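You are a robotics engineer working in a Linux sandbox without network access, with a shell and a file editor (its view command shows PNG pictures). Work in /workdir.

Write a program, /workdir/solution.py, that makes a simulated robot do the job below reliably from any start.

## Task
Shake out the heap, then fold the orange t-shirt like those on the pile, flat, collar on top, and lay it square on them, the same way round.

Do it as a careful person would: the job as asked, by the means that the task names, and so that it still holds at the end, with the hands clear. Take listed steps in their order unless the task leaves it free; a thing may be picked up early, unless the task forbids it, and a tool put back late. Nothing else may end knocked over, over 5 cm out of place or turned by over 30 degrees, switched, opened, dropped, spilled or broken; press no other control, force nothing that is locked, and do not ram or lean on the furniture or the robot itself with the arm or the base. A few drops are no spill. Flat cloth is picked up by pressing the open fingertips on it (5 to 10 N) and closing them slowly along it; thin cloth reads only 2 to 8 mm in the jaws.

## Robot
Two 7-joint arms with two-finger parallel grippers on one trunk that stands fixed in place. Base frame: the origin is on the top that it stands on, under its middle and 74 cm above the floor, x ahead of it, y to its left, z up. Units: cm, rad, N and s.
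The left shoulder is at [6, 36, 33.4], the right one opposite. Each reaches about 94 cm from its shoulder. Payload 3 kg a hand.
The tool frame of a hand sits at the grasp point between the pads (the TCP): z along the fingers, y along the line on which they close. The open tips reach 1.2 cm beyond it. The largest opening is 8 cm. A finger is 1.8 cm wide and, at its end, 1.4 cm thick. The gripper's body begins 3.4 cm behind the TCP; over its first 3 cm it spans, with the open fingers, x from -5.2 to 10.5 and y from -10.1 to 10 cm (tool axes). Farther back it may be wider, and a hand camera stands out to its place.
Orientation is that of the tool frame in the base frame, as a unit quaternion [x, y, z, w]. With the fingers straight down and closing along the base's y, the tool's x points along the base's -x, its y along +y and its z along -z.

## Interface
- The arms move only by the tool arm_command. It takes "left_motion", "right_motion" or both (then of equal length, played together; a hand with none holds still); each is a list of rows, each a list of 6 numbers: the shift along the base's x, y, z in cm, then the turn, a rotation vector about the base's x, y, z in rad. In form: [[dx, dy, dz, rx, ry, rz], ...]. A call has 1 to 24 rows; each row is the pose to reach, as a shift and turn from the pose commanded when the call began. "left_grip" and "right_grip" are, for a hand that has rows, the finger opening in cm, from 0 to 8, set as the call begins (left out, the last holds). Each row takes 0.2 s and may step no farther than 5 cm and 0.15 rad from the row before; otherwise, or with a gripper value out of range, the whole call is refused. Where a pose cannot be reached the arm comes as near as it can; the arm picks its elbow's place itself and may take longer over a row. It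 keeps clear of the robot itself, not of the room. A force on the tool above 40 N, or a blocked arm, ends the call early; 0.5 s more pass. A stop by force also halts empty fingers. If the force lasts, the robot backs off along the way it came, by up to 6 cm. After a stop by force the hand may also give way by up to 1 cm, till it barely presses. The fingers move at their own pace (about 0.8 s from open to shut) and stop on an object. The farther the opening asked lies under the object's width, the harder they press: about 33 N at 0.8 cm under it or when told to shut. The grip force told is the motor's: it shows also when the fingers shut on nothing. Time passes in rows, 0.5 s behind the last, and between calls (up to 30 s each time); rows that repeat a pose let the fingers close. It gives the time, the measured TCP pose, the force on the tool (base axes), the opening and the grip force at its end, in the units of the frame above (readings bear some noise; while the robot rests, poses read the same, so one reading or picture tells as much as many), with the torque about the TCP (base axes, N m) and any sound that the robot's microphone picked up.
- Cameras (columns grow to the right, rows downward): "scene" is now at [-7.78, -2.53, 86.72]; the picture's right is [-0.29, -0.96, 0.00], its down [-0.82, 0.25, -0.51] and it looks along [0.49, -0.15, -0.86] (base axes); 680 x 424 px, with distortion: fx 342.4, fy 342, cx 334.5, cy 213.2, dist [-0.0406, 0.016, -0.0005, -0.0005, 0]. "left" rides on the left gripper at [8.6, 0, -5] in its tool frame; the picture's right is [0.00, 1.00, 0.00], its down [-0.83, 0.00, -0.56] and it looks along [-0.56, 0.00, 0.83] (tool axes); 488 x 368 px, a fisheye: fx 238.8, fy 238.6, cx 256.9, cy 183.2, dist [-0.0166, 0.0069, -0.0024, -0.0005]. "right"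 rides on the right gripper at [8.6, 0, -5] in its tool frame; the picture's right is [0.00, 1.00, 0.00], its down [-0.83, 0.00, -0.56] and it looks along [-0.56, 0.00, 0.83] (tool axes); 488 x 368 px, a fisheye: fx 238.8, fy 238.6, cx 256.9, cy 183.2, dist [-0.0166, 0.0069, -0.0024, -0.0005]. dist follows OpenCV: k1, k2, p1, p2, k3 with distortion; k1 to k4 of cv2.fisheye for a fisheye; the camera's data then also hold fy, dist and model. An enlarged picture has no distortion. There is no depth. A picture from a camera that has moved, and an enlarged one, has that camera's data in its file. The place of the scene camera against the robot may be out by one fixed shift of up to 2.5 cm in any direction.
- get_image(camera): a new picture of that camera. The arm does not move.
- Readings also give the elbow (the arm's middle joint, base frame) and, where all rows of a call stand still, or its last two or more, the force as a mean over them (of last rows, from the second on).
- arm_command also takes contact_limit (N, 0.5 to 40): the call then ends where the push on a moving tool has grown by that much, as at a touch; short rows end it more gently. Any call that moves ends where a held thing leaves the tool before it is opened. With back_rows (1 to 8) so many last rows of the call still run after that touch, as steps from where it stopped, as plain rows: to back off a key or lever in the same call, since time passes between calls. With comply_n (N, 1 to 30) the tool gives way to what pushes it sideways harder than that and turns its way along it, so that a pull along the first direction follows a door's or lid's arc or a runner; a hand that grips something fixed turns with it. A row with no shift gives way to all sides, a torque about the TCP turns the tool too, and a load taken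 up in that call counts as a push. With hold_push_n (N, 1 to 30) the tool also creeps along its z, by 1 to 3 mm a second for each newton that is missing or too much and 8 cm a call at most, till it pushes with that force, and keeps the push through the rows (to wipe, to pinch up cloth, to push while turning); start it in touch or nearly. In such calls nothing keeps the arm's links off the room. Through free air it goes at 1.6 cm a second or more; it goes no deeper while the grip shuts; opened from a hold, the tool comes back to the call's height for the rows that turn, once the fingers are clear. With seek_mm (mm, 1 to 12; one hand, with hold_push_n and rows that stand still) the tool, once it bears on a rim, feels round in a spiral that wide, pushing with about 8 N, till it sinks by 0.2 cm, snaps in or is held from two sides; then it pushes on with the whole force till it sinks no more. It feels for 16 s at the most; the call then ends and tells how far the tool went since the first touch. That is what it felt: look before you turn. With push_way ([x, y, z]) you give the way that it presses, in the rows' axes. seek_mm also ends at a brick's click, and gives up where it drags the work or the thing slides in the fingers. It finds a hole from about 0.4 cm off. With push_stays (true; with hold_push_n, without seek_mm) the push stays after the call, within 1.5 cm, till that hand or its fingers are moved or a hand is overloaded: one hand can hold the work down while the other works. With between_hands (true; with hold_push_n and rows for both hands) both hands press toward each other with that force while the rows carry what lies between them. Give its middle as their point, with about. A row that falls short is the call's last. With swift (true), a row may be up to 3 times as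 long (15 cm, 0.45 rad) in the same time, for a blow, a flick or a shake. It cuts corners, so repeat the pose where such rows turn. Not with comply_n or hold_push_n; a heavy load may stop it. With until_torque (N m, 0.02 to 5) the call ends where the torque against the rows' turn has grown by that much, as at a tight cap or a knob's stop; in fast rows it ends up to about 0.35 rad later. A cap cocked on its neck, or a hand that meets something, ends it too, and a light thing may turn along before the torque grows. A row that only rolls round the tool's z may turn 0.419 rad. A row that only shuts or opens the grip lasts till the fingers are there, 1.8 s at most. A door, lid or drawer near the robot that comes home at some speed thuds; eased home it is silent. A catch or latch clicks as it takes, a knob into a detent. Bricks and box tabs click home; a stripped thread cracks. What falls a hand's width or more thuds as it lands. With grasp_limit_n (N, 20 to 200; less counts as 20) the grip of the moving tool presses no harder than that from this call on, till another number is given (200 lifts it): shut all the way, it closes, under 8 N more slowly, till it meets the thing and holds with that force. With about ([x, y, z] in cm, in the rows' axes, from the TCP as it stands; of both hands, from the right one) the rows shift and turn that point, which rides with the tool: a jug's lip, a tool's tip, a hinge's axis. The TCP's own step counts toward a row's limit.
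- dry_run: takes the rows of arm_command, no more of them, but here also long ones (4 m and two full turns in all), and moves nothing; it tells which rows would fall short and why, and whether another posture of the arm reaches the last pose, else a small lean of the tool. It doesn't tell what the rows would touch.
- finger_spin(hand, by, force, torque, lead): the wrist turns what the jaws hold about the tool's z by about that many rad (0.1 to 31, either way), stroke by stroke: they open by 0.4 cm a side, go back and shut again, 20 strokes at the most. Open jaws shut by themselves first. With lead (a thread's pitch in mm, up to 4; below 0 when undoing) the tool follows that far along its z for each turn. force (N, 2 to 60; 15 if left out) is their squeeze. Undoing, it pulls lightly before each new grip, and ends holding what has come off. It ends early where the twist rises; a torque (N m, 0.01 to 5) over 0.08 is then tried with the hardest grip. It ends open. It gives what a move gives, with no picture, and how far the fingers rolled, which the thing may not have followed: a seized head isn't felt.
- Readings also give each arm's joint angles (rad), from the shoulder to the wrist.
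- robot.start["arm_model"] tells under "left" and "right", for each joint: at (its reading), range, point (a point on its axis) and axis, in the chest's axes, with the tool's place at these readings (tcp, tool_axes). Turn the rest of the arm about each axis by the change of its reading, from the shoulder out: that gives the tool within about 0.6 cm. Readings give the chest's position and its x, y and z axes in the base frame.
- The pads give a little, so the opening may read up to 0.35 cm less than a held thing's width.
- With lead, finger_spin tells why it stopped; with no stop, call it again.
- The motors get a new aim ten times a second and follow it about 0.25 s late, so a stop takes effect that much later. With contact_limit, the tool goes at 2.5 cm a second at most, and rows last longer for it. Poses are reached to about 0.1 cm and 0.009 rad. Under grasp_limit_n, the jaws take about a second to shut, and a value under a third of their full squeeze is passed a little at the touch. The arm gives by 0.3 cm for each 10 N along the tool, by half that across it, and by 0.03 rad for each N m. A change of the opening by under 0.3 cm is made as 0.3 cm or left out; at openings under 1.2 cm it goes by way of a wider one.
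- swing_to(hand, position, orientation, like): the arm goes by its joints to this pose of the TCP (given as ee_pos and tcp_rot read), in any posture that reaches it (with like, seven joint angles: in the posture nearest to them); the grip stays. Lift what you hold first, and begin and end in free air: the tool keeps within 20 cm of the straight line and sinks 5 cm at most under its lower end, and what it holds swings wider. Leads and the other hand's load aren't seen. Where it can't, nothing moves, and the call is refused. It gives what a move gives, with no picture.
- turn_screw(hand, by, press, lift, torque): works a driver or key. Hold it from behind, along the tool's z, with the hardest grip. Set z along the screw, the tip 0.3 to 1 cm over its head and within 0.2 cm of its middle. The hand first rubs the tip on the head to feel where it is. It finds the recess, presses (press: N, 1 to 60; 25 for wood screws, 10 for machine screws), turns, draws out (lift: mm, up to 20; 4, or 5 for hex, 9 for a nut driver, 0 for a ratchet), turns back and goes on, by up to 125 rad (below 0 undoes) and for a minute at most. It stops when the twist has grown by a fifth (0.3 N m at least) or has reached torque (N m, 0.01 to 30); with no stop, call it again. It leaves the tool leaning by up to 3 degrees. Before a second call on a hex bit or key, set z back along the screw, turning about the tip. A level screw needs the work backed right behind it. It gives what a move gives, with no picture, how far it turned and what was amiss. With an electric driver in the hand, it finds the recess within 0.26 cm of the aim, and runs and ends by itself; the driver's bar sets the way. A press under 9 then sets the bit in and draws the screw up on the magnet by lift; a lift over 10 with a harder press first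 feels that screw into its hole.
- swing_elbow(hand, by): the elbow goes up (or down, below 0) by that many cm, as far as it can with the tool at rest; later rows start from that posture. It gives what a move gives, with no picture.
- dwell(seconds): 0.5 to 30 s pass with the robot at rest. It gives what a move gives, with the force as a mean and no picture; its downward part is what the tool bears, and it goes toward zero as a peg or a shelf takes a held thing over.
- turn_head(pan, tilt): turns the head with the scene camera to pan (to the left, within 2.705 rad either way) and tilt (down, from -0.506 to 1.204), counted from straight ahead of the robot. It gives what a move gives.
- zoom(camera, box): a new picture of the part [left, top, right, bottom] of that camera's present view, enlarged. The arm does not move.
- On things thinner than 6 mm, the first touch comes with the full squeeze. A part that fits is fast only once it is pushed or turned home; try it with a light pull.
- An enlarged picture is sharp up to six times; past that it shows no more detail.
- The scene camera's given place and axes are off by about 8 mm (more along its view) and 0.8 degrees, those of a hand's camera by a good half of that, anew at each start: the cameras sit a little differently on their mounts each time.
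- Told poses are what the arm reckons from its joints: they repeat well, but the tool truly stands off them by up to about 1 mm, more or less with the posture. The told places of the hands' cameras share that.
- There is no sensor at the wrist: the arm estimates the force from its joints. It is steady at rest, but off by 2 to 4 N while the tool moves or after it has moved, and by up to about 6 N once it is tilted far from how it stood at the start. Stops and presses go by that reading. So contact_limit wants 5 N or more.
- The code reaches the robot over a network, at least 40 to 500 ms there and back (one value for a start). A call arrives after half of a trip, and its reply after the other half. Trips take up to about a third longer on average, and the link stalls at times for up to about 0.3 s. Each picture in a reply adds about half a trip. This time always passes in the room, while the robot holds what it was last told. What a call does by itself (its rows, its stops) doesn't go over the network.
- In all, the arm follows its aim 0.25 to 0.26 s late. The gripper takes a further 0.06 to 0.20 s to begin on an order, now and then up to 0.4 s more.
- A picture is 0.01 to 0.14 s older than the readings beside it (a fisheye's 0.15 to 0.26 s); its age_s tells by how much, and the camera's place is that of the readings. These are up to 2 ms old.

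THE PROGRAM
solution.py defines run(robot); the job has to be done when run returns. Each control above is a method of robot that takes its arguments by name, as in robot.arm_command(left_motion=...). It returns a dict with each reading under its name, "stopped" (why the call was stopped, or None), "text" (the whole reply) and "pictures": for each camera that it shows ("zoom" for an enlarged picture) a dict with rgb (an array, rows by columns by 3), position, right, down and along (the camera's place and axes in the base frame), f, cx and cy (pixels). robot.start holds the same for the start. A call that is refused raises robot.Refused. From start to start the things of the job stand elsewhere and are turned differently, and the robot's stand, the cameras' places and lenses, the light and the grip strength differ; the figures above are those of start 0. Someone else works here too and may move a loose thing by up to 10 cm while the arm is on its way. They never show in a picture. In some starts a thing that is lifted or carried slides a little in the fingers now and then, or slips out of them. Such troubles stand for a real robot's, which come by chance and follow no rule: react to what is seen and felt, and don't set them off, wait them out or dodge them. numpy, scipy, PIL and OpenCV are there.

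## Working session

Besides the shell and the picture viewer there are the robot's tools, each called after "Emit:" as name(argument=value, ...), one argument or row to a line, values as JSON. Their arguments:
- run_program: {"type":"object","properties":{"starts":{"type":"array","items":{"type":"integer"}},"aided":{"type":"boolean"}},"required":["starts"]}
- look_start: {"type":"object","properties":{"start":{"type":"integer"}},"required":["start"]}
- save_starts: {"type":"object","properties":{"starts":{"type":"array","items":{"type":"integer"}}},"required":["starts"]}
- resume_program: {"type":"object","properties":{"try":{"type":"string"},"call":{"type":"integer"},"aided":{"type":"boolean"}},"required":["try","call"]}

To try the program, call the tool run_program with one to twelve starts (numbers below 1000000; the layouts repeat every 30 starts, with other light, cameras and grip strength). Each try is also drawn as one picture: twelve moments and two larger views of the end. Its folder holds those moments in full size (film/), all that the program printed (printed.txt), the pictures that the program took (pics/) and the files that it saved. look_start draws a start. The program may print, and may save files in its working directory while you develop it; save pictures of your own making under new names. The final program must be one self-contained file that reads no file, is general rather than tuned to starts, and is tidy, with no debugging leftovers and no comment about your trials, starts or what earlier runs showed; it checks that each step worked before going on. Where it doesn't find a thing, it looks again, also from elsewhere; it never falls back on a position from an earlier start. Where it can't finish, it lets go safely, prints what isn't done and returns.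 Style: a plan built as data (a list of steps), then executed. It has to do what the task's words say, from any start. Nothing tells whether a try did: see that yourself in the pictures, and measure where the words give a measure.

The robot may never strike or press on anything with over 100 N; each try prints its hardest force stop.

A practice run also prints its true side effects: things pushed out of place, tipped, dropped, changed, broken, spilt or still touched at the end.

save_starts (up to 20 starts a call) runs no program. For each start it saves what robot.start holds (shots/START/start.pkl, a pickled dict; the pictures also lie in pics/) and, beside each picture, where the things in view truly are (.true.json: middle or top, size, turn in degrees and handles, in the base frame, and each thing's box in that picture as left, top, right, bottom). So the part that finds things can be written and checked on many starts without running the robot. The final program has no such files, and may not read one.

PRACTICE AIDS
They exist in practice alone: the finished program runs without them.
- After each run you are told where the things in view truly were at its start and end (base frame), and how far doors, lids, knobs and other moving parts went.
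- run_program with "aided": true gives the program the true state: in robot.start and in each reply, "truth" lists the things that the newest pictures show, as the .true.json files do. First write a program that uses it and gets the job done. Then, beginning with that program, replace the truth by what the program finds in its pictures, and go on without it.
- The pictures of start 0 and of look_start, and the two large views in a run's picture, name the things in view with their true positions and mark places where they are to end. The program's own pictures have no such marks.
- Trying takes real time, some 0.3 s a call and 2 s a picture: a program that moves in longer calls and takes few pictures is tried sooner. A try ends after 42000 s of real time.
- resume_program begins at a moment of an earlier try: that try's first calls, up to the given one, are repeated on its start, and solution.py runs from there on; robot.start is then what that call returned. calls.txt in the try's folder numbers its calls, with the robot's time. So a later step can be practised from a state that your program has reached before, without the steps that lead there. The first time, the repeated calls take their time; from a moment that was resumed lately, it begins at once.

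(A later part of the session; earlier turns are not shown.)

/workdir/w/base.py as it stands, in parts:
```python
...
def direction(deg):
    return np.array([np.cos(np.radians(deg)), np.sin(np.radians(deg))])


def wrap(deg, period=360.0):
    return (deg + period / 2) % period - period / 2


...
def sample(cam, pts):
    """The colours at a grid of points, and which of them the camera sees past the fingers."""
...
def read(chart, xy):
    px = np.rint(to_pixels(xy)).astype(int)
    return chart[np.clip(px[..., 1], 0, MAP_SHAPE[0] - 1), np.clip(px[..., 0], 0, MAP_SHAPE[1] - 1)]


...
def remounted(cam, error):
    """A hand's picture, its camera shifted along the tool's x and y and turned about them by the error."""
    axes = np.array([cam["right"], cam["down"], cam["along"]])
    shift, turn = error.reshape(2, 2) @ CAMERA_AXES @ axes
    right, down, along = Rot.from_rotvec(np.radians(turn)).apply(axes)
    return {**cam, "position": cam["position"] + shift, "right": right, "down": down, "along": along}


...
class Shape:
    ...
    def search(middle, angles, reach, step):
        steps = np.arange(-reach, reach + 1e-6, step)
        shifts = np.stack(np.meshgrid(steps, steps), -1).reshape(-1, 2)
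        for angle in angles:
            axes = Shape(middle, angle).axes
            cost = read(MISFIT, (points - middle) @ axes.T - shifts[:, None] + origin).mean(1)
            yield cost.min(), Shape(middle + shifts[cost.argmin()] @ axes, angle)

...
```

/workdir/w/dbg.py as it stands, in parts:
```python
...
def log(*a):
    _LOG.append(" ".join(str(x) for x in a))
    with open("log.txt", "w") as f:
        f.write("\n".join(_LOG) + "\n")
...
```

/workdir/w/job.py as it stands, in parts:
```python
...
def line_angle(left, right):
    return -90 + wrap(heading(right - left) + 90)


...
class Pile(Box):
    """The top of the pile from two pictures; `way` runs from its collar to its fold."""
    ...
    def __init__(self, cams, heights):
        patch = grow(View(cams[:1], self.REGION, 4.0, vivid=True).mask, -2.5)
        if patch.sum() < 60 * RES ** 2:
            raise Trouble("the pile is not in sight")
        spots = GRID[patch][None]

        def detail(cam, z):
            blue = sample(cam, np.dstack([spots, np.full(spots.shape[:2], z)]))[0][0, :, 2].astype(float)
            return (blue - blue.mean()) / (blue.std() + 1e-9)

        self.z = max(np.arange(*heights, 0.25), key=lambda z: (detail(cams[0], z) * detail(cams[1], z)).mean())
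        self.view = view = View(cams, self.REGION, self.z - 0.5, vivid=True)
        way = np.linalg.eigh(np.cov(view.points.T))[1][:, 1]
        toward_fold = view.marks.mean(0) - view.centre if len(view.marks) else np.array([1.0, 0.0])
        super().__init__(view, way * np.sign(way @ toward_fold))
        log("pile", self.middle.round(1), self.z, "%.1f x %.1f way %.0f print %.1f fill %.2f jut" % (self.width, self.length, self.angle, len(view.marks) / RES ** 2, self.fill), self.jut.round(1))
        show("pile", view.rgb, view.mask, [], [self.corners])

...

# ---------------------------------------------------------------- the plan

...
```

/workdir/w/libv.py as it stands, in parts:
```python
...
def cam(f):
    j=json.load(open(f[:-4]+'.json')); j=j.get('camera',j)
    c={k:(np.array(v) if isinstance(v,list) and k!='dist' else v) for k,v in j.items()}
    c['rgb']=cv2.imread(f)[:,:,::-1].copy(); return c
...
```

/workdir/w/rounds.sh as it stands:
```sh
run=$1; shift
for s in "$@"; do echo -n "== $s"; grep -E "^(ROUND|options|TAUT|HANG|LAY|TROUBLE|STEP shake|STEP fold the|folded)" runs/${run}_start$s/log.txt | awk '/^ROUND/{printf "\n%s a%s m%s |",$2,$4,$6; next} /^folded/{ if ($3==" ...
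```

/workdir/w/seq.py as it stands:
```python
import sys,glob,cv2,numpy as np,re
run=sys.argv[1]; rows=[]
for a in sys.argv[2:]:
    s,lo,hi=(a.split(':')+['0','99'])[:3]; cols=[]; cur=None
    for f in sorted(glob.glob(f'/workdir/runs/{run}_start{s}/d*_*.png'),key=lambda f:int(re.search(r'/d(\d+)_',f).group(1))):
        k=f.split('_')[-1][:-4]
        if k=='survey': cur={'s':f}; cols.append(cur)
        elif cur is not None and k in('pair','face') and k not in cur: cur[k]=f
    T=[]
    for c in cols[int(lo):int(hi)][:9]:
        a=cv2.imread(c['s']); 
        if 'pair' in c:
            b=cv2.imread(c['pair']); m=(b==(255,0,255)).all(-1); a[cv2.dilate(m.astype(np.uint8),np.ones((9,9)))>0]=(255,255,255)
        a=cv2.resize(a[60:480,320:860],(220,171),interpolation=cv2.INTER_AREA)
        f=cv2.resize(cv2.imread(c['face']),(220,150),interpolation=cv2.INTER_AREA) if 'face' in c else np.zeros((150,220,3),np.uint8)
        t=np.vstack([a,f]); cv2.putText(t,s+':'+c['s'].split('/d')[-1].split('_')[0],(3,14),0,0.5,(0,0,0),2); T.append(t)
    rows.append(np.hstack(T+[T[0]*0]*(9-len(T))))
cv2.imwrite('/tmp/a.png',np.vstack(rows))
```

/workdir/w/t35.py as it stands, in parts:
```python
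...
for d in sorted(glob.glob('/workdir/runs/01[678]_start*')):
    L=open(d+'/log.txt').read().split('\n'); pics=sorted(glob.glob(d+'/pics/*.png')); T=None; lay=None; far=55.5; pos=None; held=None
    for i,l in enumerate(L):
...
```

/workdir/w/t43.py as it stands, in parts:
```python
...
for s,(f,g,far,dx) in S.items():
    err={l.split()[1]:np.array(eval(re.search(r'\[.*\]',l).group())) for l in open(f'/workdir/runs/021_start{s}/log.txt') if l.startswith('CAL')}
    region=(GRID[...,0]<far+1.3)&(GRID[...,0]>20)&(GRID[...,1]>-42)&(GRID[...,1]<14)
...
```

View /tmp/a.png

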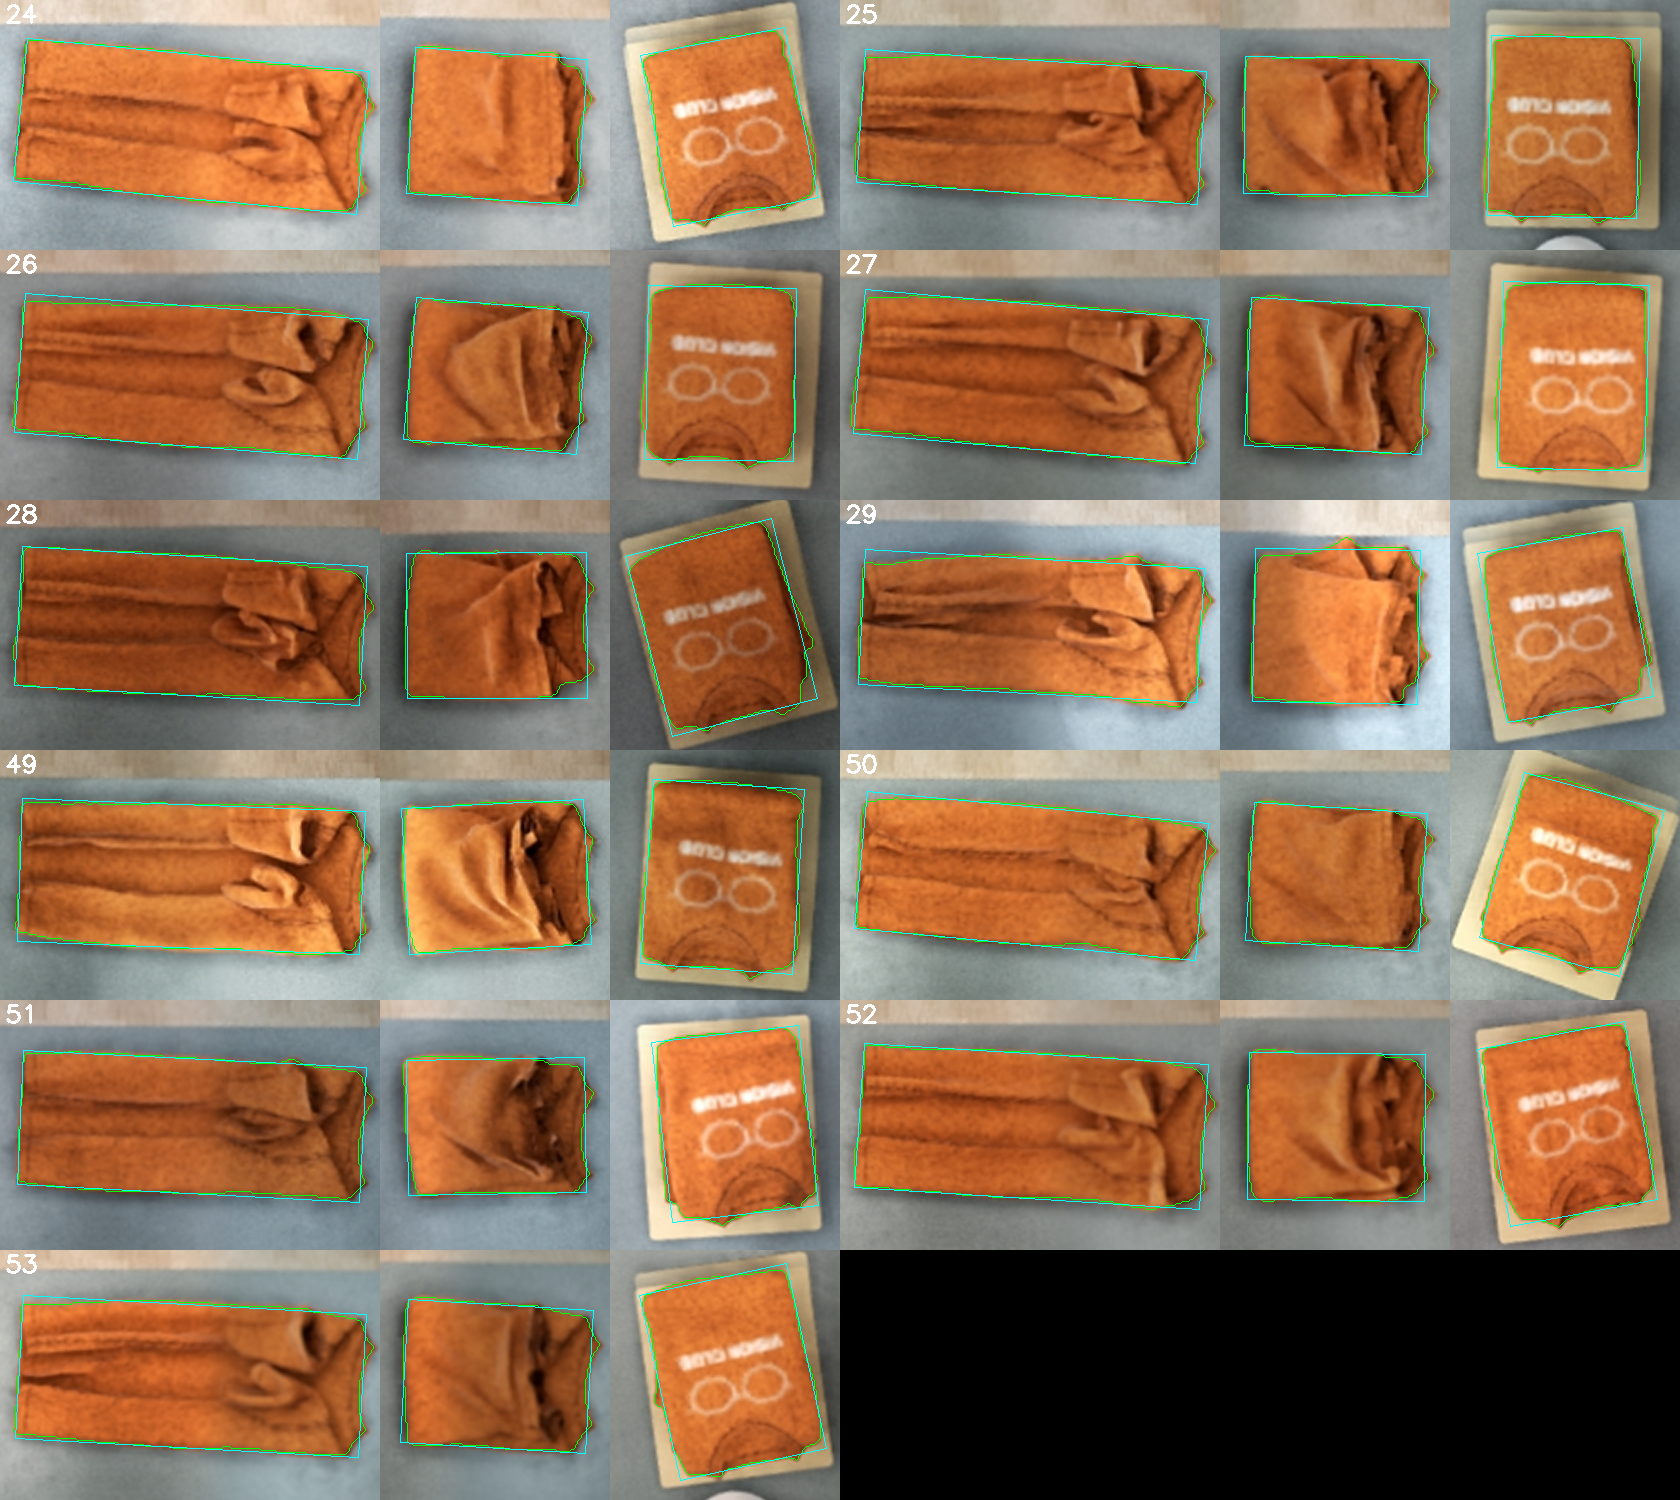

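```bash
cd /workdir; awk '/^DONE/{f=1} f' runs/022_start27/log.txt | cut -c1-210 | grep -v "show\|DRY" | head -32; echo ======; awk '/^DONE/{f=1} f' runs/022_start51/log.txt | cut -c1-210 | grep -v "show\|DRY" | head -34; bash w/rounds.sh 022 48
```

```text
DONE print shift [ 2.4 -2.2] overhang [1.6 1.5] turn 2
TROUBLE it is not square on the pile
  t=312.9 l (45.0 2.0 40.0) w4.95 F(1 -1 -0) e8 q(0.3 -0.1 0.4 2.0 0.1 1.2 -0.9) r (42.0 -55.0 30.1) w4.99 F(-0 -0 1) e-6 q(0.7 -0.9 -1.1 2.5 -0.8 1.3 -1.4) 16s {'left_grip': 5.0, 'right_grip': 5.0} 
  t=313.7 l (45.0 2.0 40.0) w4.95 F(0 -1 0) e8 q(0.3 -0.1 0.4 2.0 0.1 1.2 -0.9) r (42.0 -55.0 30.1) w4.99 F(-0 0 1) e-6 q(0.7 -0.9 -1.1 2.5 -0.8 1.3 -1.4) 2s  
  t=315.4 l (35.1 2.0 42.0) w4.95 F(1 -1 1) e4 q(0.8 -0.4 0.0 2.2 0.0 1.3 -0.7) r (42.0 -55.0 30.1) w4.99 F(-0 0 1) e-6 q(0.7 -0.9 -1.1 2.5 -0.8 1.3 -1.4) 4s {'SWING': 'left'} 
  t=317.9 l (35.1 2.0 42.0) w4.95 F(1 -1 1) e4 q(0.8 -0.4 0.0 2.2 0.0 1.3 -0.7) r (36.0 -30.0 42.0) w4.99 F(-0 -0 1) e-11 q(0.2 -0.8 -0.0 2.6 -0.0 1.4 -1.4) 7s {'SWING': 'right'} 
  t=320.2 l (35.9 25.0 40.0) w4.95 F(0 -1 0) e-4 q(0.7 -0.7 -0.1 2.5 -0.4 1.5 -0.9) r (36.0 -30.0 42.0) w4.99 F(-0 0 1) e-11 q(0.2 -0.8 -0.0 2.6 -0.0 1.4 -1.4) 9s  
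  t=321.9 l (50.0 25.0 40.0) w4.95 F(2 -1 0) e7 q(0.6 -0.3 -0.2 2.2 -0.4 1.4 -1.1) r (36.0 -30.0 42.0) w4.99 F(0 0 1) e-11 q(0.2 -0.8 -0.0 2.6 -0.0 1.4 -1.4) 6s  
  t=325.2 l (43.0 31.8 23.0) w5.97 F(0 -1 1) e4 q(0.4 -0.3 -0.3 2.7 -0.1 0.9 0.1) r (36.0 -30.0 42.0) w4.99 F(0 0 0) e-11 q(0.2 -0.8 -0.0 2.6 -0.0 1.4 -1.4) 9s {'left_grip': 6.0} 
  t=326.5 l (43.0 31.8 23.0) w5.97 F(-0 -1 1) e4 q(0.1 -0.3 -0.0 2.7 -0.0 0.9 0.0) r (36.0 -30.0 42.0) w4.99 F(0 0 1) e-11 q(0.2 -0.8 -0.0 2.6 -0.0 1.4 -1.4) 3s {'SWING': 'left'} 
  t=327.9 l (43.0 31.8 10.9) w5.97 F(-0 -1 1) e15 q(0.1 0.0 -0.0 2.7 -0.0 0.5 0.0) r (36.0 -30.0 42.0) w4.99 F(0 0 0) e-11 q(0.2 -0.8 -0.0 2.6 -0.0 1.4 -1.4) 4s  
  t=333.2 l (42.7 31.8 8.0) w5.97 F(-0 -0 1) e17 q(0.1 0.1 -0.0 2.7 -0.0 0.4 0.0) r (36.0 -30.0 42.0) w4.99 F(0 0 0) e-11 q(0.2 -0.8 -0.0 2.6 -0.0 1.4 -1.4) 63s {'hold_push_n': 7} 
  t=338.8 l (42.5 31.8 6.7) w0.00 F(-1 -1 8) e19 q(0.1 0.1 -0.0 2.7 0.0 0.4 0.0) r (36.0 -30.0 42.0) w4.99 F(0 0 0) e-11 q(0.2 -0.8 -0.0 2.6 -0.0 1.4 -1.4) 144s {'left_grip': 0.0, 'hold_push_n': 7} 
PINCH {'left': ([43.0, 31.8], 0.0, -6, -6, 0.0)}
  t=341.1 l (42.6 31.9 7.0) w4.95 F(0 -1 6) e18 q(0.1 0.1 -0.0 2.7 -0.0 0.4 0.0) r (36.0 -30.0 42.0) w4.99 F(0 0 0) e-11 q(0.2 -0.8 -0.0 2.6 -0.0 1.4 -1.4) 62s {'left_grip': 5.0, 'right_grip': 5.0} 
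  t=342.0 l (42.4 31.9 15.4) w5.03 F(-0 -1 -1) e10 q(0.1 -0.1 -0.0 2.8 -0.0 0.6 0.0) r (36.0 -30.0 42.0) w4.99 F(0 0 0) e-11 q(0.2 -0.8 -0.0 2.6 -0.0 1.4 -1.4) 22s  
STEP find the pile
  t=344.0 l (35.0 2.0 42.0) w5.03 F(0 -1 0) e4 q(0.8 -0.4 0.0 2.2 0.0 1.3 -0.7) r (36.0 -30.0 42.0) w4.99 F(0 1 0) e-11 q(0.2 -0.8 -0.0 2.6 -0.0 1.4 -1.4) 5s {'SWING': 'left'} 
  t=345.6 l (36.0 25.0 40.0) w5.03 F(1 -0 -0) e-4 q(0.7 -0.7 -0.1 2.5 -0.4 1.5 -0.9) r (36.0 -30.0 42.0) w4.99 F(0 0 0) e-11 q(0.2 -0.8 -0.0 2.6 -0.0 1.4 -1.4) 5s  
  t=347.1 l (50.1 25.0 39.9) w5.03 F(0 -2 -1) e7 q(0.6 -0.3 -0.2 2.2 -0.4 1.4 -1.1) r (36.0 -30.0 42.0) w4.99 F(0 -1 1) e-11 q(0.2 -0.8 -0.0 2.6 -0.0 1.4 -1.4) 6s  
pile [36.9 31.4] 8.0 18.4 x 23.2 way -1 print 24.1 fill 1.01 jut [0.4 0.4]
table 55.8 -42.3 left_end 12.0
STEP shake out the heap
  t=348.9 l (35.0 2.0 42.0) w5.03 F(2 -1 1) e4 q(0.8 -0.4 0.0 2.2 0.0 1.3 -0.7) r (36.0 -30.0 42.0) w4.99 F(-0 -1 1) e-11 q(0.2 -0.8 -0.0 2.6 -0.0 1.4 -1.4) 7s {'SWING': 'left'} 
  t=351.7 l (42.0 30.1 30.0) w5.03 F(0 -1 -0) e-2 q(0.6 -0.6 -0.4 2.7 -0.2 1.0 -1.2) r (42.0 -55.0 30.0) w4.99 F(-2 1 -0) e-1 q(0.0 -0.4 -0.5 2.6 -0.3 1.0 -1.9) 11s  
  t=354.4 l (35.0 2.1 42.0) w5.03 F(1 -1 0) e4 q(0.8 -0.4 0.0 2.2 0.0 1.3 -0.7) r (42.0 -55.0 30.0) w4.99 F(-2 1 0) e-1 q(0.0 -0.4 -0.5 2.6 -0.3 1.0 -1.9) 8s {'SWING': 'left'} 
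  t=355.9 l (35.0 2.1 42.0) w5.03 F(1 -1 0) e4 q(0.8 -0.4 0.0 2.2 0.0 1.3 -0.7) r (36.0 -30.0 42.0) w4.99 F(-1 -1 0) e-11 q(0.2 -0.8 -0.0 2.6 -0.0 1.4 -1.4) 4s {'SWING': 'right'} 
TROUBLE the shirt is not in sight
  t=357.4 l (35.0 2.0 42.0) w5.03 F(1 -1 1) e4 q(0.8 -0.4 0.0 2.2 0.0 1.3 -0.7) r (36.0 -30.0 42.0) w4.99 F(-1 -1 0) e-11 q(0.2 -0.8 -0.0 2.6 -0.0 1.4 -1.4) 4s {'left_grip': 5.0, 'right_grip': 5.0} 
  t=358.2 l (35.0 2.0 42.0) w5.03 F(1 -1 1) e4 q(0.8 -0.4 0.0 2.2 0.0 1.3 -0.7) r (36.0 -30.0 42.0) w4.99 F(-1 -1 0) e-11 q(0.2 -0.8 -0.0 2.6 -0.0 1.4 -1.4) 2s  
STEP shake out the heap
  t=361.1 l (41.9 30.1 30.0) w5.03 F(-0 -1 0) e-2 q(0.6 -0.6 -0.4 2.7 -0.2 1.0 -1.2) r (41.9 -55.0 30.0) w4.99 F(-0 -2 2) e-1 q(0.1 -0.5 -0.5 2.6 -0.3 1.0 -1.9) 10s  
======
DONE print shift [ 2.7 -1.7] overhang [2.1 1.9] turn 2
TROUBLE it is not square on the pile
  t=341.2 l (45.0 2.0 40.0) w4.98 F(0 1 1) e8 q(0.5 -0.1 0.2 2.0 0.0 1.2 -0.9) r (42.1 -55.0 30.0) w4.98 F(-1 0 0) e-5 q(0.8 -0.9 -1.1 2.5 -0.8 1.3 -1.4) 17s {'left_grip': 5.0, 'right_grip': 5.0} 
  t=342.1 l (45.0 2.0 40.1) w4.98 F(-0 1 1) e8 q(0.5 -0.1 0.2 2.0 0.0 1.2 -0.9) r (42.1 -55.0 30.0) w4.98 F(-1 0 0) e-5 q(0.8 -0.9 -1.1 2.5 -0.8 1.3 -1.4) 2s  
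  t=343.8 l (35.0 2.0 42.0) w4.98 F(1 1 1) e4 q(0.9 -0.4 -0.0 2.2 -0.0 1.3 -0.7) r (42.0 -55.0 30.0) w4.98 F(-0 -0 -0) e-6 q(0.8 -0.9 -1.1 2.5 -0.8 1.3 -1.4) 4s {'SWING': 'left'} 
  t=346.5 l (35.0 2.0 42.0) w4.98 F(1 1 1) e4 q(0.9 -0.4 -0.0 2.2 -0.0 1.3 -0.7) r (36.0 -30.0 42.0) w4.98 F(-1 -1 -0) e-11 q(0.2 -0.8 -0.0 2.6 -0.0 1.4 -1.4) 8s {'SWING': 'right'} 
  t=350.2 l (36.1 24.9 40.0) w4.98 F(1 -0 0) e-3 q(0.7 -0.7 -0.1 2.5 -0.4 1.5 -0.9) r (36.0 -30.0 42.0) w4.98 F(-1 -0 -0) e-11 q(0.2 -0.8 -0.0 2.6 -0.0 1.4 -1.4) 12s  
  t=352.1 l (49.9 25.1 40.0) w4.98 F(1 0 -0) e7 q(0.7 -0.3 -0.3 2.2 -0.4 1.4 -1.1) r (36.0 -30.0 42.0) w4.98 F(-0 -0 0) e-11 q(0.2 -0.8 -0.0 2.6 -0.0 1.4 -1.4) 7s  
  t=355.9 l (44.5 32.9 22.7) w5.99 F(0 -0 0) e6 q(0.4 -0.3 -0.3 2.6 -0.1 0.9 0.1) r (36.0 -30.0 42.0) w4.98 F(-0 0 0) e-11 q(0.2 -0.8 -0.0 2.6 -0.0 1.4 -1.4) 11s {'left_grip': 6.0} 
  t=358.2 l (44.5 33.0 22.8) w5.99 F(-0 0 0) e5 q(0.1 -0.3 -0.0 2.6 -0.0 0.9 0.0) r (36.0 -30.0 42.0) w4.98 F(-0 -0 0) e-11 q(0.2 -0.8 -0.0 2.6 -0.0 1.4 -1.4) 6s {'SWING': 'left'} 
  t=359.8 l (44.5 33.0 10.6) w5.99 F(1 1 0) e16 q(0.1 0.1 -0.0 2.7 0.0 0.5 -0.0) r (36.0 -30.0 42.0) w4.98 F(-0 0 0) e-11 q(0.2 -0.8 -0.0 2.6 -0.0 1.4 -1.4) 4s  
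  t=365.3 l (44.1 33.0 7.0) w5.99 F(1 -0 8) e19 q(0.1 0.2 -0.0 2.7 0.0 0.4 -0.0) r (36.0 -30.0 42.0) w4.98 F(-0 0 0) e-11 q(0.2 -0.8 -0.0 2.6 -0.0 1.4 -1.4) 114s {'hold_push_n': 7} 
  t=371.0 l (44.1 33.0 6.9) w0.62 F(0 0 7) e19 q(0.1 0.2 -0.0 2.7 0.0 0.4 -0.0) r (36.0 -30.0 42.0) w4.98 F(-0 0 0) e-11 q(0.2 -0.8 -0.0 2.6 -0.0 1.4 -1.4) 153s {'left_grip': 0.0, 'hold_push_n': 7} 
PINCH {'left': ([44.5, 33.0], 0.0, -4, -6, 0.62)}
  t=373.6 l (44.0 33.0 47.7) w0.50 F(1 0 -1) e-1 q(0.1 -0.5 -0.0 2.2 -0.0 1.6 0.0) r (36.0 -30.0 43.9) w4.98 F(-1 -1 -2) e-11 q(0.2 -0.8 -0.0 2.5 -0.0 1.5 -1.4) 46s {'right_grip': 5.0} 
  t=378.7 l (38.0 -1.9 6.1) w0.48 F(0 0 0) e22 q(0.5 0.4 0.3 2.4 -0.3 0.4 -0.5) r (42.0 -55.0 30.1) w4.98 F(0 -1 -1) e-1 q(0.1 -0.5 -0.5 2.6 -0.3 1.0 -1.9) 88s  
  t=380.1 l (37.9 -2.0 6.1) w4.96 F(0 -0 1) e22 q(0.5 0.4 0.3 2.4 -0.3 0.4 -0.5) r (42.0 -55.0 30.1) w4.98 F(0 -1 -1) e-1 q(0.1 -0.5 -0.5 2.6 -0.3 1.0 -1.9) 22s {'left_grip': 5.0, 'right_grip': 5.0} 
  t=381.4 l (38.0 -1.9 16.0) w4.96 F(-0 1 0) e16 q(0.4 0.1 0.4 2.4 -0.1 0.6 -0.6) r (42.0 -54.9 30.0) w4.98 F(0 -1 -0) e-1 q(0.1 -0.4 -0.5 2.6 -0.3 1.0 -1.9) 19s  
STEP find the pile
  t=383.3 l (35.0 2.0 42.0) w4.96 F(1 -0 -1) e4 q(0.9 -0.4 -0.0 2.2 -0.0 1.3 -0.7) r (42.0 -54.9 30.0) w4.98 F(0 -1 -1) e-1 q(0.1 -0.4 -0.5 2.6 -0.3 1.0 -1.9) 46s {'SWING': 'left'} 
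  t=385.0 l (35.0 2.0 42.0) w4.96 F(1 0 -1) e4 q(0.9 -0.4 -0.0 2.2 -0.0 1.3 -0.7) r (35.9 -29.9 42.0) w4.98 F(0 -1 -1) e-11 q(0.2 -0.8 -0.0 2.6 -0.0 1.4 -1.4) 4s {'SWING': 'right'} 
  t=386.9 l (36.0 25.0 40.0) w4.96 F(2 1 -1) e-3 q(0.7 -0.7 -0.1 2.5 -0.4 1.5 -0.9) r (36.0 -30.0 42.0) w4.98 F(-1 0 0) e-11 q(0.2 -0.8 -0.0 2.6 -0.0 1.4 -1.4) 4s  
  t=388.8 l (50.1 25.1 40.0) w4.96 F(1 0 -1) e7 q(0.6 -0.3 -0.2 2.2 -0.4 1.4 -1.0) r (36.0 -30.0 42.0) w4.98 F(-0 -0 -0) e-11 q(0.2 -0.8 -0.0 2.6 -0.0 1.4 -1.4) 7s  
pile [38.5 32.6] 4.75 17.8 x 21.2 way 4 print 20.5 fill 1.01 jut [0.3 0.9]
table 55.6 -42.3 left_end 12.0
STEP shake out the heap
  t=391.0 l (35.0 1.9 42.0) w4.96 F(2 1 0) e4 q(0.9 -0.4 0.0 2.2 0.0 1.3 -0.7) r (36.0 -30.0 42.0) w4.98 F(-0 -1 -0) e-11 q(0.2 -0.8 -0.0 2.6 -0.0 1.4 -1.4) 7s {'SWING': 'left'} 
  t=394.8 l (42.0 30.1 30.0) w4.96 F(0 0 0) e-1 q(0.6 -0.6 -0.4 2.7 -0.2 1.0 -1.2) r (38.1 -17.6 14.0) w3.98 F(-2 0 -0) e10 q(0.2 -0.1 0.4 2.8 -0.1 0.6 -0.6) 11s {'right_grip': 4.0} 
  aim right [-0.2 -0.2] 0.10
  t=397.0 l (42.0 30.1 30.0) w4.96 F(-0 1 -0) e-1 q(0.6 -0.6 -0.4 2.7 -0.2 1.0 -1.2) r (38.2 -17.1 1.9) w3.98 F(-1 0 2) e23 q(0.3 0.3 0.2 2.7 -0.6 0.3 -0.2) 17s  
  t=398.3 l (42.0 30.1 30.0) w4.96 F(-0 1 -0) e-1 q(0.6 -0.6 -0.4 2.7 -0.2 1.0 -1.2) r (38.2 -17.0 1.6) w3.98 F(-1 -0 4) e24 q(0.3 0.4 0.2 2.7 -0.6 0.3 -0.2) 23s {'hold_push_n': 7} 
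  t=404.1 l (42.0 30.1 30.0) w4.96 F(-0 1 -0) e-1 q(0.6 -0.6 -0.4 2.7 -0.2 1.0 -1.2) r (38.2 -17.1 1.6) w0.67 F(-0 0 8) e24 q(0.3 0.4 0.2 2.7 -0.6 0.3 -0.2) 99s {'right_grip': 0.0, 'hold_push_n': 7} 
PINCH {'right': ([38.2, -17.0], 2.9, 71, -8, 0.67)}
  t=407.6 l (42.0 30.1 30.0) w4.96 F(0 1 -1) e-1 q(0.6 -0.6 -0.4 2.7 -0.2 1.0 -1.2) r (43.0 9.9 55.8) w0.67 F(-1 -0 -3) e16 q(0.4 0.2 0.6 1.3 -0.1 1.7 -0.6) 62s  
== 48
STEP shake out the heap s42.5 f8.2 p0 hl0.0 -> flat
t=109 a0.34 m39 | [(4.3, None, | s35.9 f26.1 p33 hl0.0 -> flat
t=143 a0.59 m57 | [(4.9, None, | s35.9 f20.3 p41 hl0.0 -> flat
t=183 a0.63 m52 | [(3.6, None, | s43.3 f19.6 p0 hl0.0 -> flat
t=213 a0.59 m58 | [(4.8, None, | s26.5 f31.1 p1 hl0.0 -> flat
t=246 a0.55 m70 | [(2.2, 'right', | s31.1 f13.3 p45 hl0.0 -> flat
TROUBLE the cloth slipped from the fingers
t=287 a0.26 m45 |
TROUBLE the shirt does not lie open
STEP shake out the heap s46.5 f22.6 p44 hl0.0 -> flat
t=353 a0.54 m75 | [(6.5, 'right', | s33.7 f33.7 p2 hl-7.3 -> right
t=387 a0.41 m49 | [(8.5, 'left', | s29.0 f25.5 p48 hl0.0 -> flat
t=430 a0.62 m48 | [(3.5, None, | s22.3 f49.7 p0 hl0.0 -> flat
t=460 a0.83 m67 | [(4.0, None, | s25.2 f41.3 p74 hl0.0 -> flat
t=493 a0.72 m53 |
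TROUBLE the shirt does not lie open
STEP shake out the heap s41.6 f21.9 p0 hl0.0 -> flat
t=558 a0.43 m63 | [(4.7, None, | s47.3 f20.3 p46 hl0.0 -> flat
t=593 a0.64 m82 | [(8.1, 'left', | s31.5 f34.1 p0 hl8.8 -> left
t=625 a0.66 m57 | [(4.1, None, | s38.7 f21.6 p41 hl0.0 -> flat
t=659 a0.53 m73 |
```

```bash
cd /workdir; python3 w/seq.py 022 48:0:20
```

```text
(no output)
```

View /tmp/a.png

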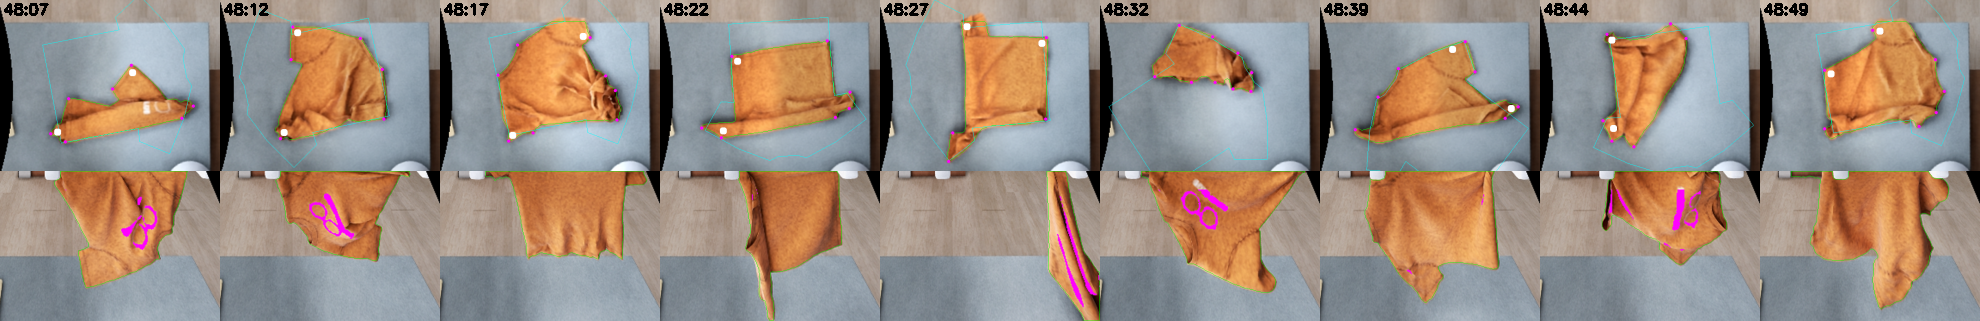

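```bash
cd /workdir; cat w/seq.py; grep -h "^ROUND\|^options\|^TAUT\|^HANG\|^LAY\|^TROUBLE\|^PINCH\|^folded" runs/022_start48/log.txt | cut -c1-170
```

```text
import sys,glob,cv2,numpy as np,re
run=sys.argv[1]; rows=[]
for a in sys.argv[2:]:
    s,lo,hi=(a.split(':')+['0','99'])[:3]; cols=[]; cur=None
    for f in sorted(glob.glob(f'/workdir/runs/{run}_start{s}/d*_*.png'),key=lambda f:int(re.search(r'/d(\d+)_',f).group(1))):
        k=f.split('_')[-1][:-4]
        if k=='survey': cur={'s':f}; cols.append(cur)
        elif cur is not None and k in('pair','face') and k not in cur: cur[k]=f
    T=[]
    for c in cols[int(lo):int(hi)][:9]:
        a=cv2.imread(c['s']); 
        if 'pair' in c:
            b=cv2.imread(c['pair']); m=(b==(255,0,255)).all(-1); a[cv2.dilate(m.astype(np.uint8),np.ones((9,9)))>0]=(255,255,255)
        a=cv2.resize(a[60:480,320:860],(220,171),interpolation=cv2.INTER_AREA)
        f=cv2.resize(cv2.imread(c['face']),(220,150),interpolation=cv2.INTER_AREA) if 'face' in c else np.zeros((150,220,3),np.uint8)
        t=np.vstack([a,f]); cv2.putText(t,s+':'+c['s'].split('/d')[-1].split('_')[0],(3,14),0,0.5,(0,0,0),2); T.append(t)
    rows.append(np.hstack(T+[T[0]*0]*(9-len(T))))
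cv2.imwrite('/tmp/a.png',np.vstack(rows))
PINCH {'right': ([47.9, -24.0], 1.9, 126, 0, 0.48)}
PINCH {'left': ([40.8, -8.1], 1.9, -75, 0, 0.38)}
TAUT 42.5
HANG fill 8.2 print 0 hem_leftward 0.0 False shallow 8.8
LAY False left None u 22.3 back
ROUND t=109 area 0.34 matched 39 spilt 2 angle 281 middle [ 37.7 -14.4] laid None
options [(4.3, None, 22.3), (4.1, None, 22.3), (3.4, None, 22.3), (3.3, None, 22.3), (2.4, None, 22.3), (1.6, None, 22.3)]
PINCH {'left': ([22.6, 4.1], 2.2, -52, -8, 0.72), 'right': ([40.3, -18.6], 2.2, 128, 0, 0.36)}
TAUT 35.9
HANG fill 26.1 print 33 hem_leftward 0.0 False shallow 29.0
LAY False left None u 22.3 front
ROUND t=143 area 0.59 matched 57 spilt 1 angle 102 middle [37.7 -6.1] laid None
options [(4.9, None, 22.3), (4.9, None, 22.3), (3.9, None, 22.3), (3.9, None, 22.3), (3.5, None, 22.3), (3.3, None, 22.3)]
PINCH {'left': ([52.1, -1.7], 2.2, -155, 0, 0.34), 'right': ([22.4, 2.4], 2.2, -8, 0, 0.44)}
TAUT 35.9
HANG fill 20.3 print 41 hem_leftward 0.0 False shallow 20.9
LAY False left None u 22.3 front
ROUND t=183 area 0.63 matched 52 spilt 0 angle 282 middle [ 40.4 -16.6] laid None
options [(3.6, None, 22.3), (2.8, None, 22.3), (2.8, None, 22.3), (2.7, None, 22.3), (2.4, None, 22.3), (2.3, None, 22.3)]
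PINCH {'left': ([22.5, -0.7], 3.2, -36, -6, 0.44), 'right': ([51.2, -22.4], 2.2, 144, 0, 0.38)}
TAUT 43.3
HANG fill 19.6 print 0 hem_leftward 0.0 False shallow 21.0
LAY False left None u 22.3 back
ROUND t=213 area 0.59 matched 58 spilt 0 angle 184 middle [ 35.3 -15.7] laid None
options [(4.8, None, 22.3), (4.0, None, 22.3), (2.9, None, 22.3), (2.9, None, 22.3), (1.2, None, 22.3), (1.2, None, 22.3)]
PINCH {'left': ([22.6, 2.7], 2.2, -11, 0, 0.48), 'right': ([43.8, -1.7], 2.2, 155, 0, 0.42)}
TAUT 26.5
HANG fill 31.1 print 1 hem_leftward 0.0 False shallow 28.8
LAY False left None u 22.3 back
ROUND t=246 area 0.55 matched 70 spilt 1 angle 95 middle [39.  -7.8] laid None
options [(2.2, 'right', 22.3), (1.4, None, 22.3), (1.2, None, 22.3)]
PINCH {'left': ([53.4, -5.7], 3.7, -103, 0, 0.42), 'right': ([49.4, -27.5], 2.2, 77, 0, 0.36)}
TAUT 31.1
HANG fill 13.3 print 45 hem_leftward 0.0 False shallow 0.0
LAY False right right u 22.3 front
TROUBLE the cloth slipped from the fingers
ROUND t=287 area 0.26 matched 45 spilt 10 angle 303 middle [28.5 -6.5] laid None
TROUBLE the shirt does not lie open
PINCH {'right': ([37.1, -23.2], 2.6, 28, -10, 0.62)}
PINCH {'left': ([50.8, -4.5], 3.4, -125, 0, 0.4)}
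TAUT 46.5
HANG fill 22.6 print 44 hem_leftward 0.0 False shallow 20.5
LAY False left None u 22.3 front
ROUND t=353 area 0.54 matched 75 spilt 14 angle 53 middle [ 23.6 -15.9] laid None
options [(6.5, 'right', 21.7), (4.0, None, 22.3), (3.2, None, 22.3), (2.5, None, 22.3), (2.4, None, 22.3), (2.3, None, 22.3)]
PINCH {'left': ([47.5, -18.5], 1.3, -78, 0, 0.32), 'right': ([30.0, -36.3], 2.2, 25, -26, 0.42)}
TAUT 33.7
HANG fill 33.7 print 2 hem_leftward -7.3 True shallow 30.0
LAY True right right u 21.7 back
ROUND t=387 area 0.41 matched 49 spilt 2 angle 188 middle [ 31.6 -17.3] laid None
options [(8.5, 'left', 21.7), (3.5, None, 22.3), (3.2, None, 22.3), (3.1, None, 22.3), (3.1, None, 22.3), (3.1, None, 22.3)]
PINCH {'left': ([49.3, -1.1], 3.5, -155, 0, 0.76), 'right': ([23.2, -0.2], 2.2, 1, 0, 0.84)}
TAUT 29.0
HANG fill 25.5 print 48 hem_leftward 0.0 False shallow 19.1
LAY False left left u 21.7 front
ROUND t=430 area 0.62 matched 48 spilt 3 angle 280 middle [ 40.5 -18.4] laid None
options [(3.5, None, 22.3), (3.4, None, 22.3), (2.5, None, 22.3), (2.2, None, 22.3), (2.0, None, 22.3), (1.4, None, 22.3)]
PINCH {'left': ([40.2, 0.3], 2.2, -49, 0, 0.44), 'right': ([53.1, -14.2], 2.2, 131, 0, 0.36)}
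TAUT 22.3
HANG fill 49.7 print 0 hem_leftward 0.0 False shallow 28.8
LAY False left None u 22.3 back
ROUND t=460 area 0.83 matched 67 spilt 0 angle 97 middle [ 39.1 -11.5] laid None
options [(4.0, None, 22.3), (3.8, None, 22.3), (3.6, None, 22.3), (3.1, None, 22.3), (3.1, None, 22.3), (2.9, None, 22.3)]
PINCH {'left': ([39.7, 8.8], 2.2, -49, -2, 0.42), 'right': ([53.5, -10.1], 4.5, 131, 0, 0.42)}
TAUT 25.2
HANG fill 41.3 print 74 hem_leftward 0.0 False shallow 27.8
LAY False left None u 22.3 front
ROUND t=493 area 0.72 matched 53 spilt 0 angle 283 middle [ 40.2 -17.4] laid None
TROUBLE the shirt does not lie open
PINCH {'right': ([47.6, -34.2], 1.9, 110, 0, 0.38)}
PINCH {'left': ([42.1, -3.1], 1.9, -87, 0, 0.72)}
TAUT 41.6
HANG fill 21.9 print 0 hem_leftward 0.0 False shallow 14.5
LAY False left None u 22.3 back
ROUND t=558 area 0.43 matched 63 spilt 3 angle 291 middle [ 19.7 -15.1] laid None
options [(4.7, None, 22.3), (4.4, None, 22.3), (3.9, None, 22.3), (3.5, None, 22.3), (3.1, None, 22.3), (3.1, None, 22.3)]
PINCH {'left': ([29.8, 3.8], 2.2, -54, -4, 0.4), 'right': ([44.6, -16.2], 2.2, 126, 0, 0.4)}
TAUT 47.3
HANG fill 20.3 print 46 hem_leftward 0.0 False shallow 19.8
LAY False left None u 22.3 front
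ROUND t=593 area 0.64 matched 82 spilt 0 angle 328 middle [ 25.5 -13. ] laid None
options [(8.1, 'left', 19.7), (6.3, 'left', 22.3), (5.1, None, 22.3), (4.7, None, 22.3), (4.7, None, 22.3), (3.1, None, 22.3)]
PINCH {'left': ([21.8, 6.8], 2.2, -18, -12, 0.36), 'right': ([47.0, -1.7], 1.3, 99, 0, 0.32)}
TAUT 31.5
HANG fill 34.1 print 0 hem_leftward 8.8 True shallow 33.5
LAY True left left u 19.7 back
ROUND t=625 area 0.66 matched 57 spilt 0 angle -81 middle [29.4 -3.2] laid [32.8 -9. ]
folded? face_down False print 17.4 cover 0.92 off [-7.5 -4.2 -3.7 -3.1 -2.2 -1.7 -1.2 -0.8 -0.   0.5  1.1] {'hem': 5.8, 'sleeve': 0.4, 'shoulder': 0.7}
options [(4.1, None, 22.3), (2.9, None, 22.3), (2.9, None, 22.3), (2.6, None, 22.3), (1.5, None, 22.3), (1.3, None, 22.3)]
PINCH {'left': ([25.1, 10.3], 2.2, -33, -10, 0.5), 'right': ([49.2, -5.2], 2.2, 147, 0, 0.44)}
TAUT 38.7
HANG fill 21.6 print 41 hem_leftward 0.0 False shallow 18.5
LAY False left None u 22.3 front
ROUND t=659 area 0.53 matched 73 spilt 0 angle 330 middle [ 24.4 -13.7] laid None
```

```bash
cd /workdir; ls runs/022_start27/pics | grep png | tr '\n' ' '; echo; cat w/libv.py | head -30; grep -n "zoom\|get_image" runs/022_start27/calls.txt | tail -32 | cut -c1-140 | head -14; cat runs/022_start27/pics/$(ls runs/022_start27/pics | grep "zoom.*json" | tail -1) | head -c 900
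```

```text
000_left.png 000_right.png 000_scene.png 005_scene.png 006_right.png 007_left.png 008_right.png 010_left.png 013_left.png 015_left.png 018_left.png 021_right.png 023_right.png 026_right.png 028_right.png 033_scene.png 034_right.png 036_left.png 038_left.png 041_left.png 042_right.png 044_right.png 054_left.png 056_left.png 066_zoom.png 074_left.png 075_right.png 078_left.png 079_right.png 088_zoom.png 097_left.png 098_right.png 103_left.png 104_right.png 114_zoom.png 123_left.png 124_right.png 127_left.png 128_right.png 135_zoom.png 143_left.png 144_right.png 146_left.png 147_right.png 158_left.png 159_right.png 160_zoom.png 164_left.png 165_right.png 177_left.png 178_right.png 179_zoom.png 181_left.png 183_left.png 189_left.png 190_right.png 198_zoom.png 207_left.png 209_left.png 212_scene.png 213_zoom.png 219_left.png 220_right.png 222_left.png 224_left.png 236_left.png 238_left.png 240_left.png 241_right.png 243_scene.png 248_left.png 249_right.png 251_scene.png 256_left.png 257_right.png 259_scene.png 264_left.png 265_right.png 267_scene.png 272_left.png 273_right.png 275_scene.png 280_left.png 281_right.png 283_scene.png 288_left.png 289_right.png 291_scene.png 296_left.png 297_right.png 299_scene.png 304_left.png 305_right.png 307_scene.png 312_left.png 313_right.png 315_scene.png 320_left.png 321_right.png 323_scene.png 328_left.png 329_right.png 331_scene.png 336_left.png 337_right.png 339_scene.png 344_left.png 345_right.png 347_scene.png 352_left.png 353_right.png 355_scene.png 
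import json,glob,re,os,ast,numpy as np,cv2
def cam(f):
    j=json.load(open(f[:-4]+'.json')); j=j.get('camera',j)
    c={k:(np.array(v) if isinstance(v,list) and k!='dist' else v) for k,v in j.items()}
    c['rgb']=cv2.imread(f)[:,:,::-1].copy(); return c
def surveys(run):
    """(name, [left,right], info) for each survey of a run"""
    out=[]
    for d in sorted(glob.glob(f'/workdir/runs/{run}_start*'),key=lambda d:int(d.split('start')[1])):
        L=open(d+'/log.txt').read().split('\n')
        calls={int(l.split()[0]):float(l.split()[1]) for l in open(d+'/calls.txt') if l[:1].isdigit()}
        fs=sorted(glob.glob(d+'/pics/*_left.png'))
        pairs=[]
        for f in fs:
            n=int(os.path.basename(f)[:3]); g=d+'/pics/%03d_right.png'%(n+1)
            if n and os.path.exists(g):
                c=cam(f)
                if c['position'][2]>44: pairs.append((f,g))
        info=[];T=None
        for l in L:
            if l.startswith('table'): tab=[float(x) for x in re.findall(r'-?[\d.]+',l)]
            if l.startswith('    T '):
                m=re.match(r'    T (\[\[.*\]\]) (\[.*\])',l); T=np.array(ast.literal_eval(m.group(1))+[ast.literal_eval(m.group(2))])
            m=re.match(r'  show (\d+) (survey|strip|packet|heap)',l)
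            if m and (m.group(2)!='heap' or not info): info.append(dict(n=int(m.group(1)),kind=m.group(2),T=T,far=tab[0],side=tab[1]))
        if len(info)!=len(pairs): print('mismatch',d,len(info),len(pairs))
        for i,p in zip(info,pairs): out.append((d.split('start')[1]+':%d'%i['n'],p,i))
    return out
237:237 385.3 s get_image
239:239 388.4 s get_image
244:244 394.1 s get_image
245:245 394.5 s get_image
247:247 397.0 s get_image
252:252 403.5 s get_image
253:253 403.8 s get_image
255:255 406.4 s get_image
260:260 412.9 s get_image
261:261 413.2 s get_image
263:263 415.6 s get_image
268:268 422.2 s get_image
269:269 422.6 s get_image
271:271 424.9 s get_image
{"position": [-8.03, 4.87, 87.45], "right": [0.5211, -0.8535, 0.0], "down": [-0.694, -0.4237, -0.5822], "along": [0.4969, 0.3034, -0.8131], "f": 975.3, "cx": 349.0, "cy": 125.0, "age_s": 0.031}
```

```bash
cd /workdir/w; cat > t44.py <<'E'
from libv import *
import sys,pickle
exec(open('dbg.py').read()+open('base.py').read()); src=open('job.py').read(); exec(src[:src.index('# ---------------------------------------------------------------- the plan')])
show=lambda *a:None; log=lambda *a:None
D=[];T=[]
for run in ('019','020','022'):
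 for d in sorted(glob.glob(f'/workdir/runs/{run}_start*')):
  L=open(d+'/log.txt').read().split('\n')
  if not any(l.startswith('DONE') for l in L): continue
  err={l.split()[1]:np.array(eval(re.search(r'\[.*\]',l).group())) for l in L if l.startswith('CAL')}
  s=d.split('start')[1]
  if run=='020': err={l.split()[1]:np.array(eval(re.search(r'\[.*\]',l).group())) for l in open(f'/workdir/runs/021_start{s}/log.txt') if l.startswith('CAL')}
  def C(f):
    c=cam(f); h=f[:-4].split('_')[-1]
    return remounted(c,err[h]) if h in err else c
  fs=sorted(glob.glob(d+'/pics/*.png')); kinds=[f[:-4].split('_')[-1] for f in fs]
  for i in range(len(fs)-4):
    if kinds[i:i+5]==['zoom','left','left','scene','zoom'] and kinds[i-4:i]==['left','left','left','right']:
      p0=Pile([C(f) for f in fs[i-4:i-2]],(1,12)); p1=Pile([C(f) for f in fs[i+1:i+3]],(p0.z+2,p0.z+5))
      z=cam(fs[i]); goal=line_angle(np.zeros(2),p0.across); high=None
      Zs,S=np.meshgrid(np.arange(38,2,-.125),np.arange(-15,15,.125),indexing='ij')
      pts=np.dstack([42+S*direction(goal)[0],4+S*direction(goal)[1],Zs])
      rgb,seen=sample(z,pts)
      def mid(v,b):
        o=(v.marks-b.middle)@b.axes.T; return np.percentile(o[:,0],[2,98]).mean()
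      D.append(dict(name=run+':'+s,p0=p0,p1=p1,zoom=fs[i],goal=goal,rgb=rgb,files=fs[i-6:i+5],err=err))
      t=rgb[:,:,::-1].copy(); cv2.putText(t,'%s %+.1f t%+.0f'%(s,mid(p1.view,p0),wrap(p1.angle-p0.angle)),(3,20),0,.6,(0,0,0),2); cv2.line(t,(120,30),(120,290),(255,255,0),1); T.append(t)
      print(run,s,'print mid pile %+.1f stack %+.1f turn %+.1f'%(mid(p0.view,p0),mid(p1.view,p0),wrap(p1.angle-p0.angle)),'way %.0f'%p0.angle)
      break
pickle.dump([{k:v for k,v in d.items() if k not in('p0','p1')} for d in D],open('/tmp/hang.pkl','wb'))
T=T[-24:]; T+=[T[0]*0]*(-len(T)%8)
cv2.imwrite('/tmp/a.png',np.vstack([np.hstack(T[i:i+8]) for i in range(0,len(T),8)]))
E
python3 t44.py
```

```text
019 30 print mid pile +0.0 stack +0.4 turn -0.0 way -7
019 31 print mid pile +0.1 stack +1.1 turn -1.4 way -0
019 32 print mid pile -0.2 stack +0.3 turn +1.1 way 15
019 33 print mid pile +0.1 stack +0.1 turn -175.9 way -24
019 34 print mid pile -0.1 stack +1.2 turn +3.7 way 23
019 35 print mid pile +0.3 stack +2.1 turn +3.2 way -16
019 54 print mid pile +0.2 stack +1.2 turn +0.9 way 9
019 55 print mid pile -0.0 stack -0.7 turn -4.5 way 1
019 56 print mid pile -0.1 stack +1.0 turn +1.8 way -2
019 57 print mid pile +0.1 stack -0.4 turn +2.0 way -3
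019 58 print mid pile +0.0 stack +1.5 turn +2.3 way 15
019 59 print mid pile +0.2 stack +0.0 turn +2.3 way 11
020 36 print mid pile +0.1 stack +1.0 turn +5.6 way 19
020 37 print mid pile +0.1 stack -0.4 turn +3.4 way -16
020 38 print mid pile -0.0 stack -0.4 turn +4.5 way 23
020 39 print mid pile +0.1 stack -0.1 turn +2.7 way 4
020 40 print mid pile +0.1 stack -0.3 turn +3.4 way 1
020 42 print mid pile -0.0 stack +1.2 turn +2.2 way -9
020 43 print mid pile -0.0 stack +1.6 turn -2.6 way 3
020 44 print mid pile -0.1 stack +1.2 turn +4.5 way -4
020 45 print mid pile -0.0 stack +1.2 turn +3.5 way 15
020 46 print mid pile +0.1 stack -0.2 turn -3.7 way 2
020 47 print mid pile +0.2 stack +1.5 turn +1.5 way -10
022 24 print mid pile +0.2 stack +0.6 turn +0.7 way 10
022 25 print mid pile -0.1 stack -1.1 turn -1.4 way 0
022 26 print mid pile -0.1 stack -0.5 turn +1.3 way -2
022 27 print mid pile +0.1 stack +1.9 turn +1.6 way -3
022 28 print mid pile -0.0 stack -0.9 turn -1.0 way 16
022 29 print mid pile +0.2 stack -0.2 turn -0.6 way 11
022 49 print mid pile +0.1 stack +0.2 turn -0.7 way -3
022 50 print mid pile +0.1 stack +0.8 turn +2.9 way -18
022 51 print mid pile -0.0 stack +2.4 turn +1.9 way 4
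022 52 print mid pile -0.2 stack +1.1 turn +3.1 way 8
022 53 print mid pile -0.3 stack +1.1 turn +3.9 way 8
```

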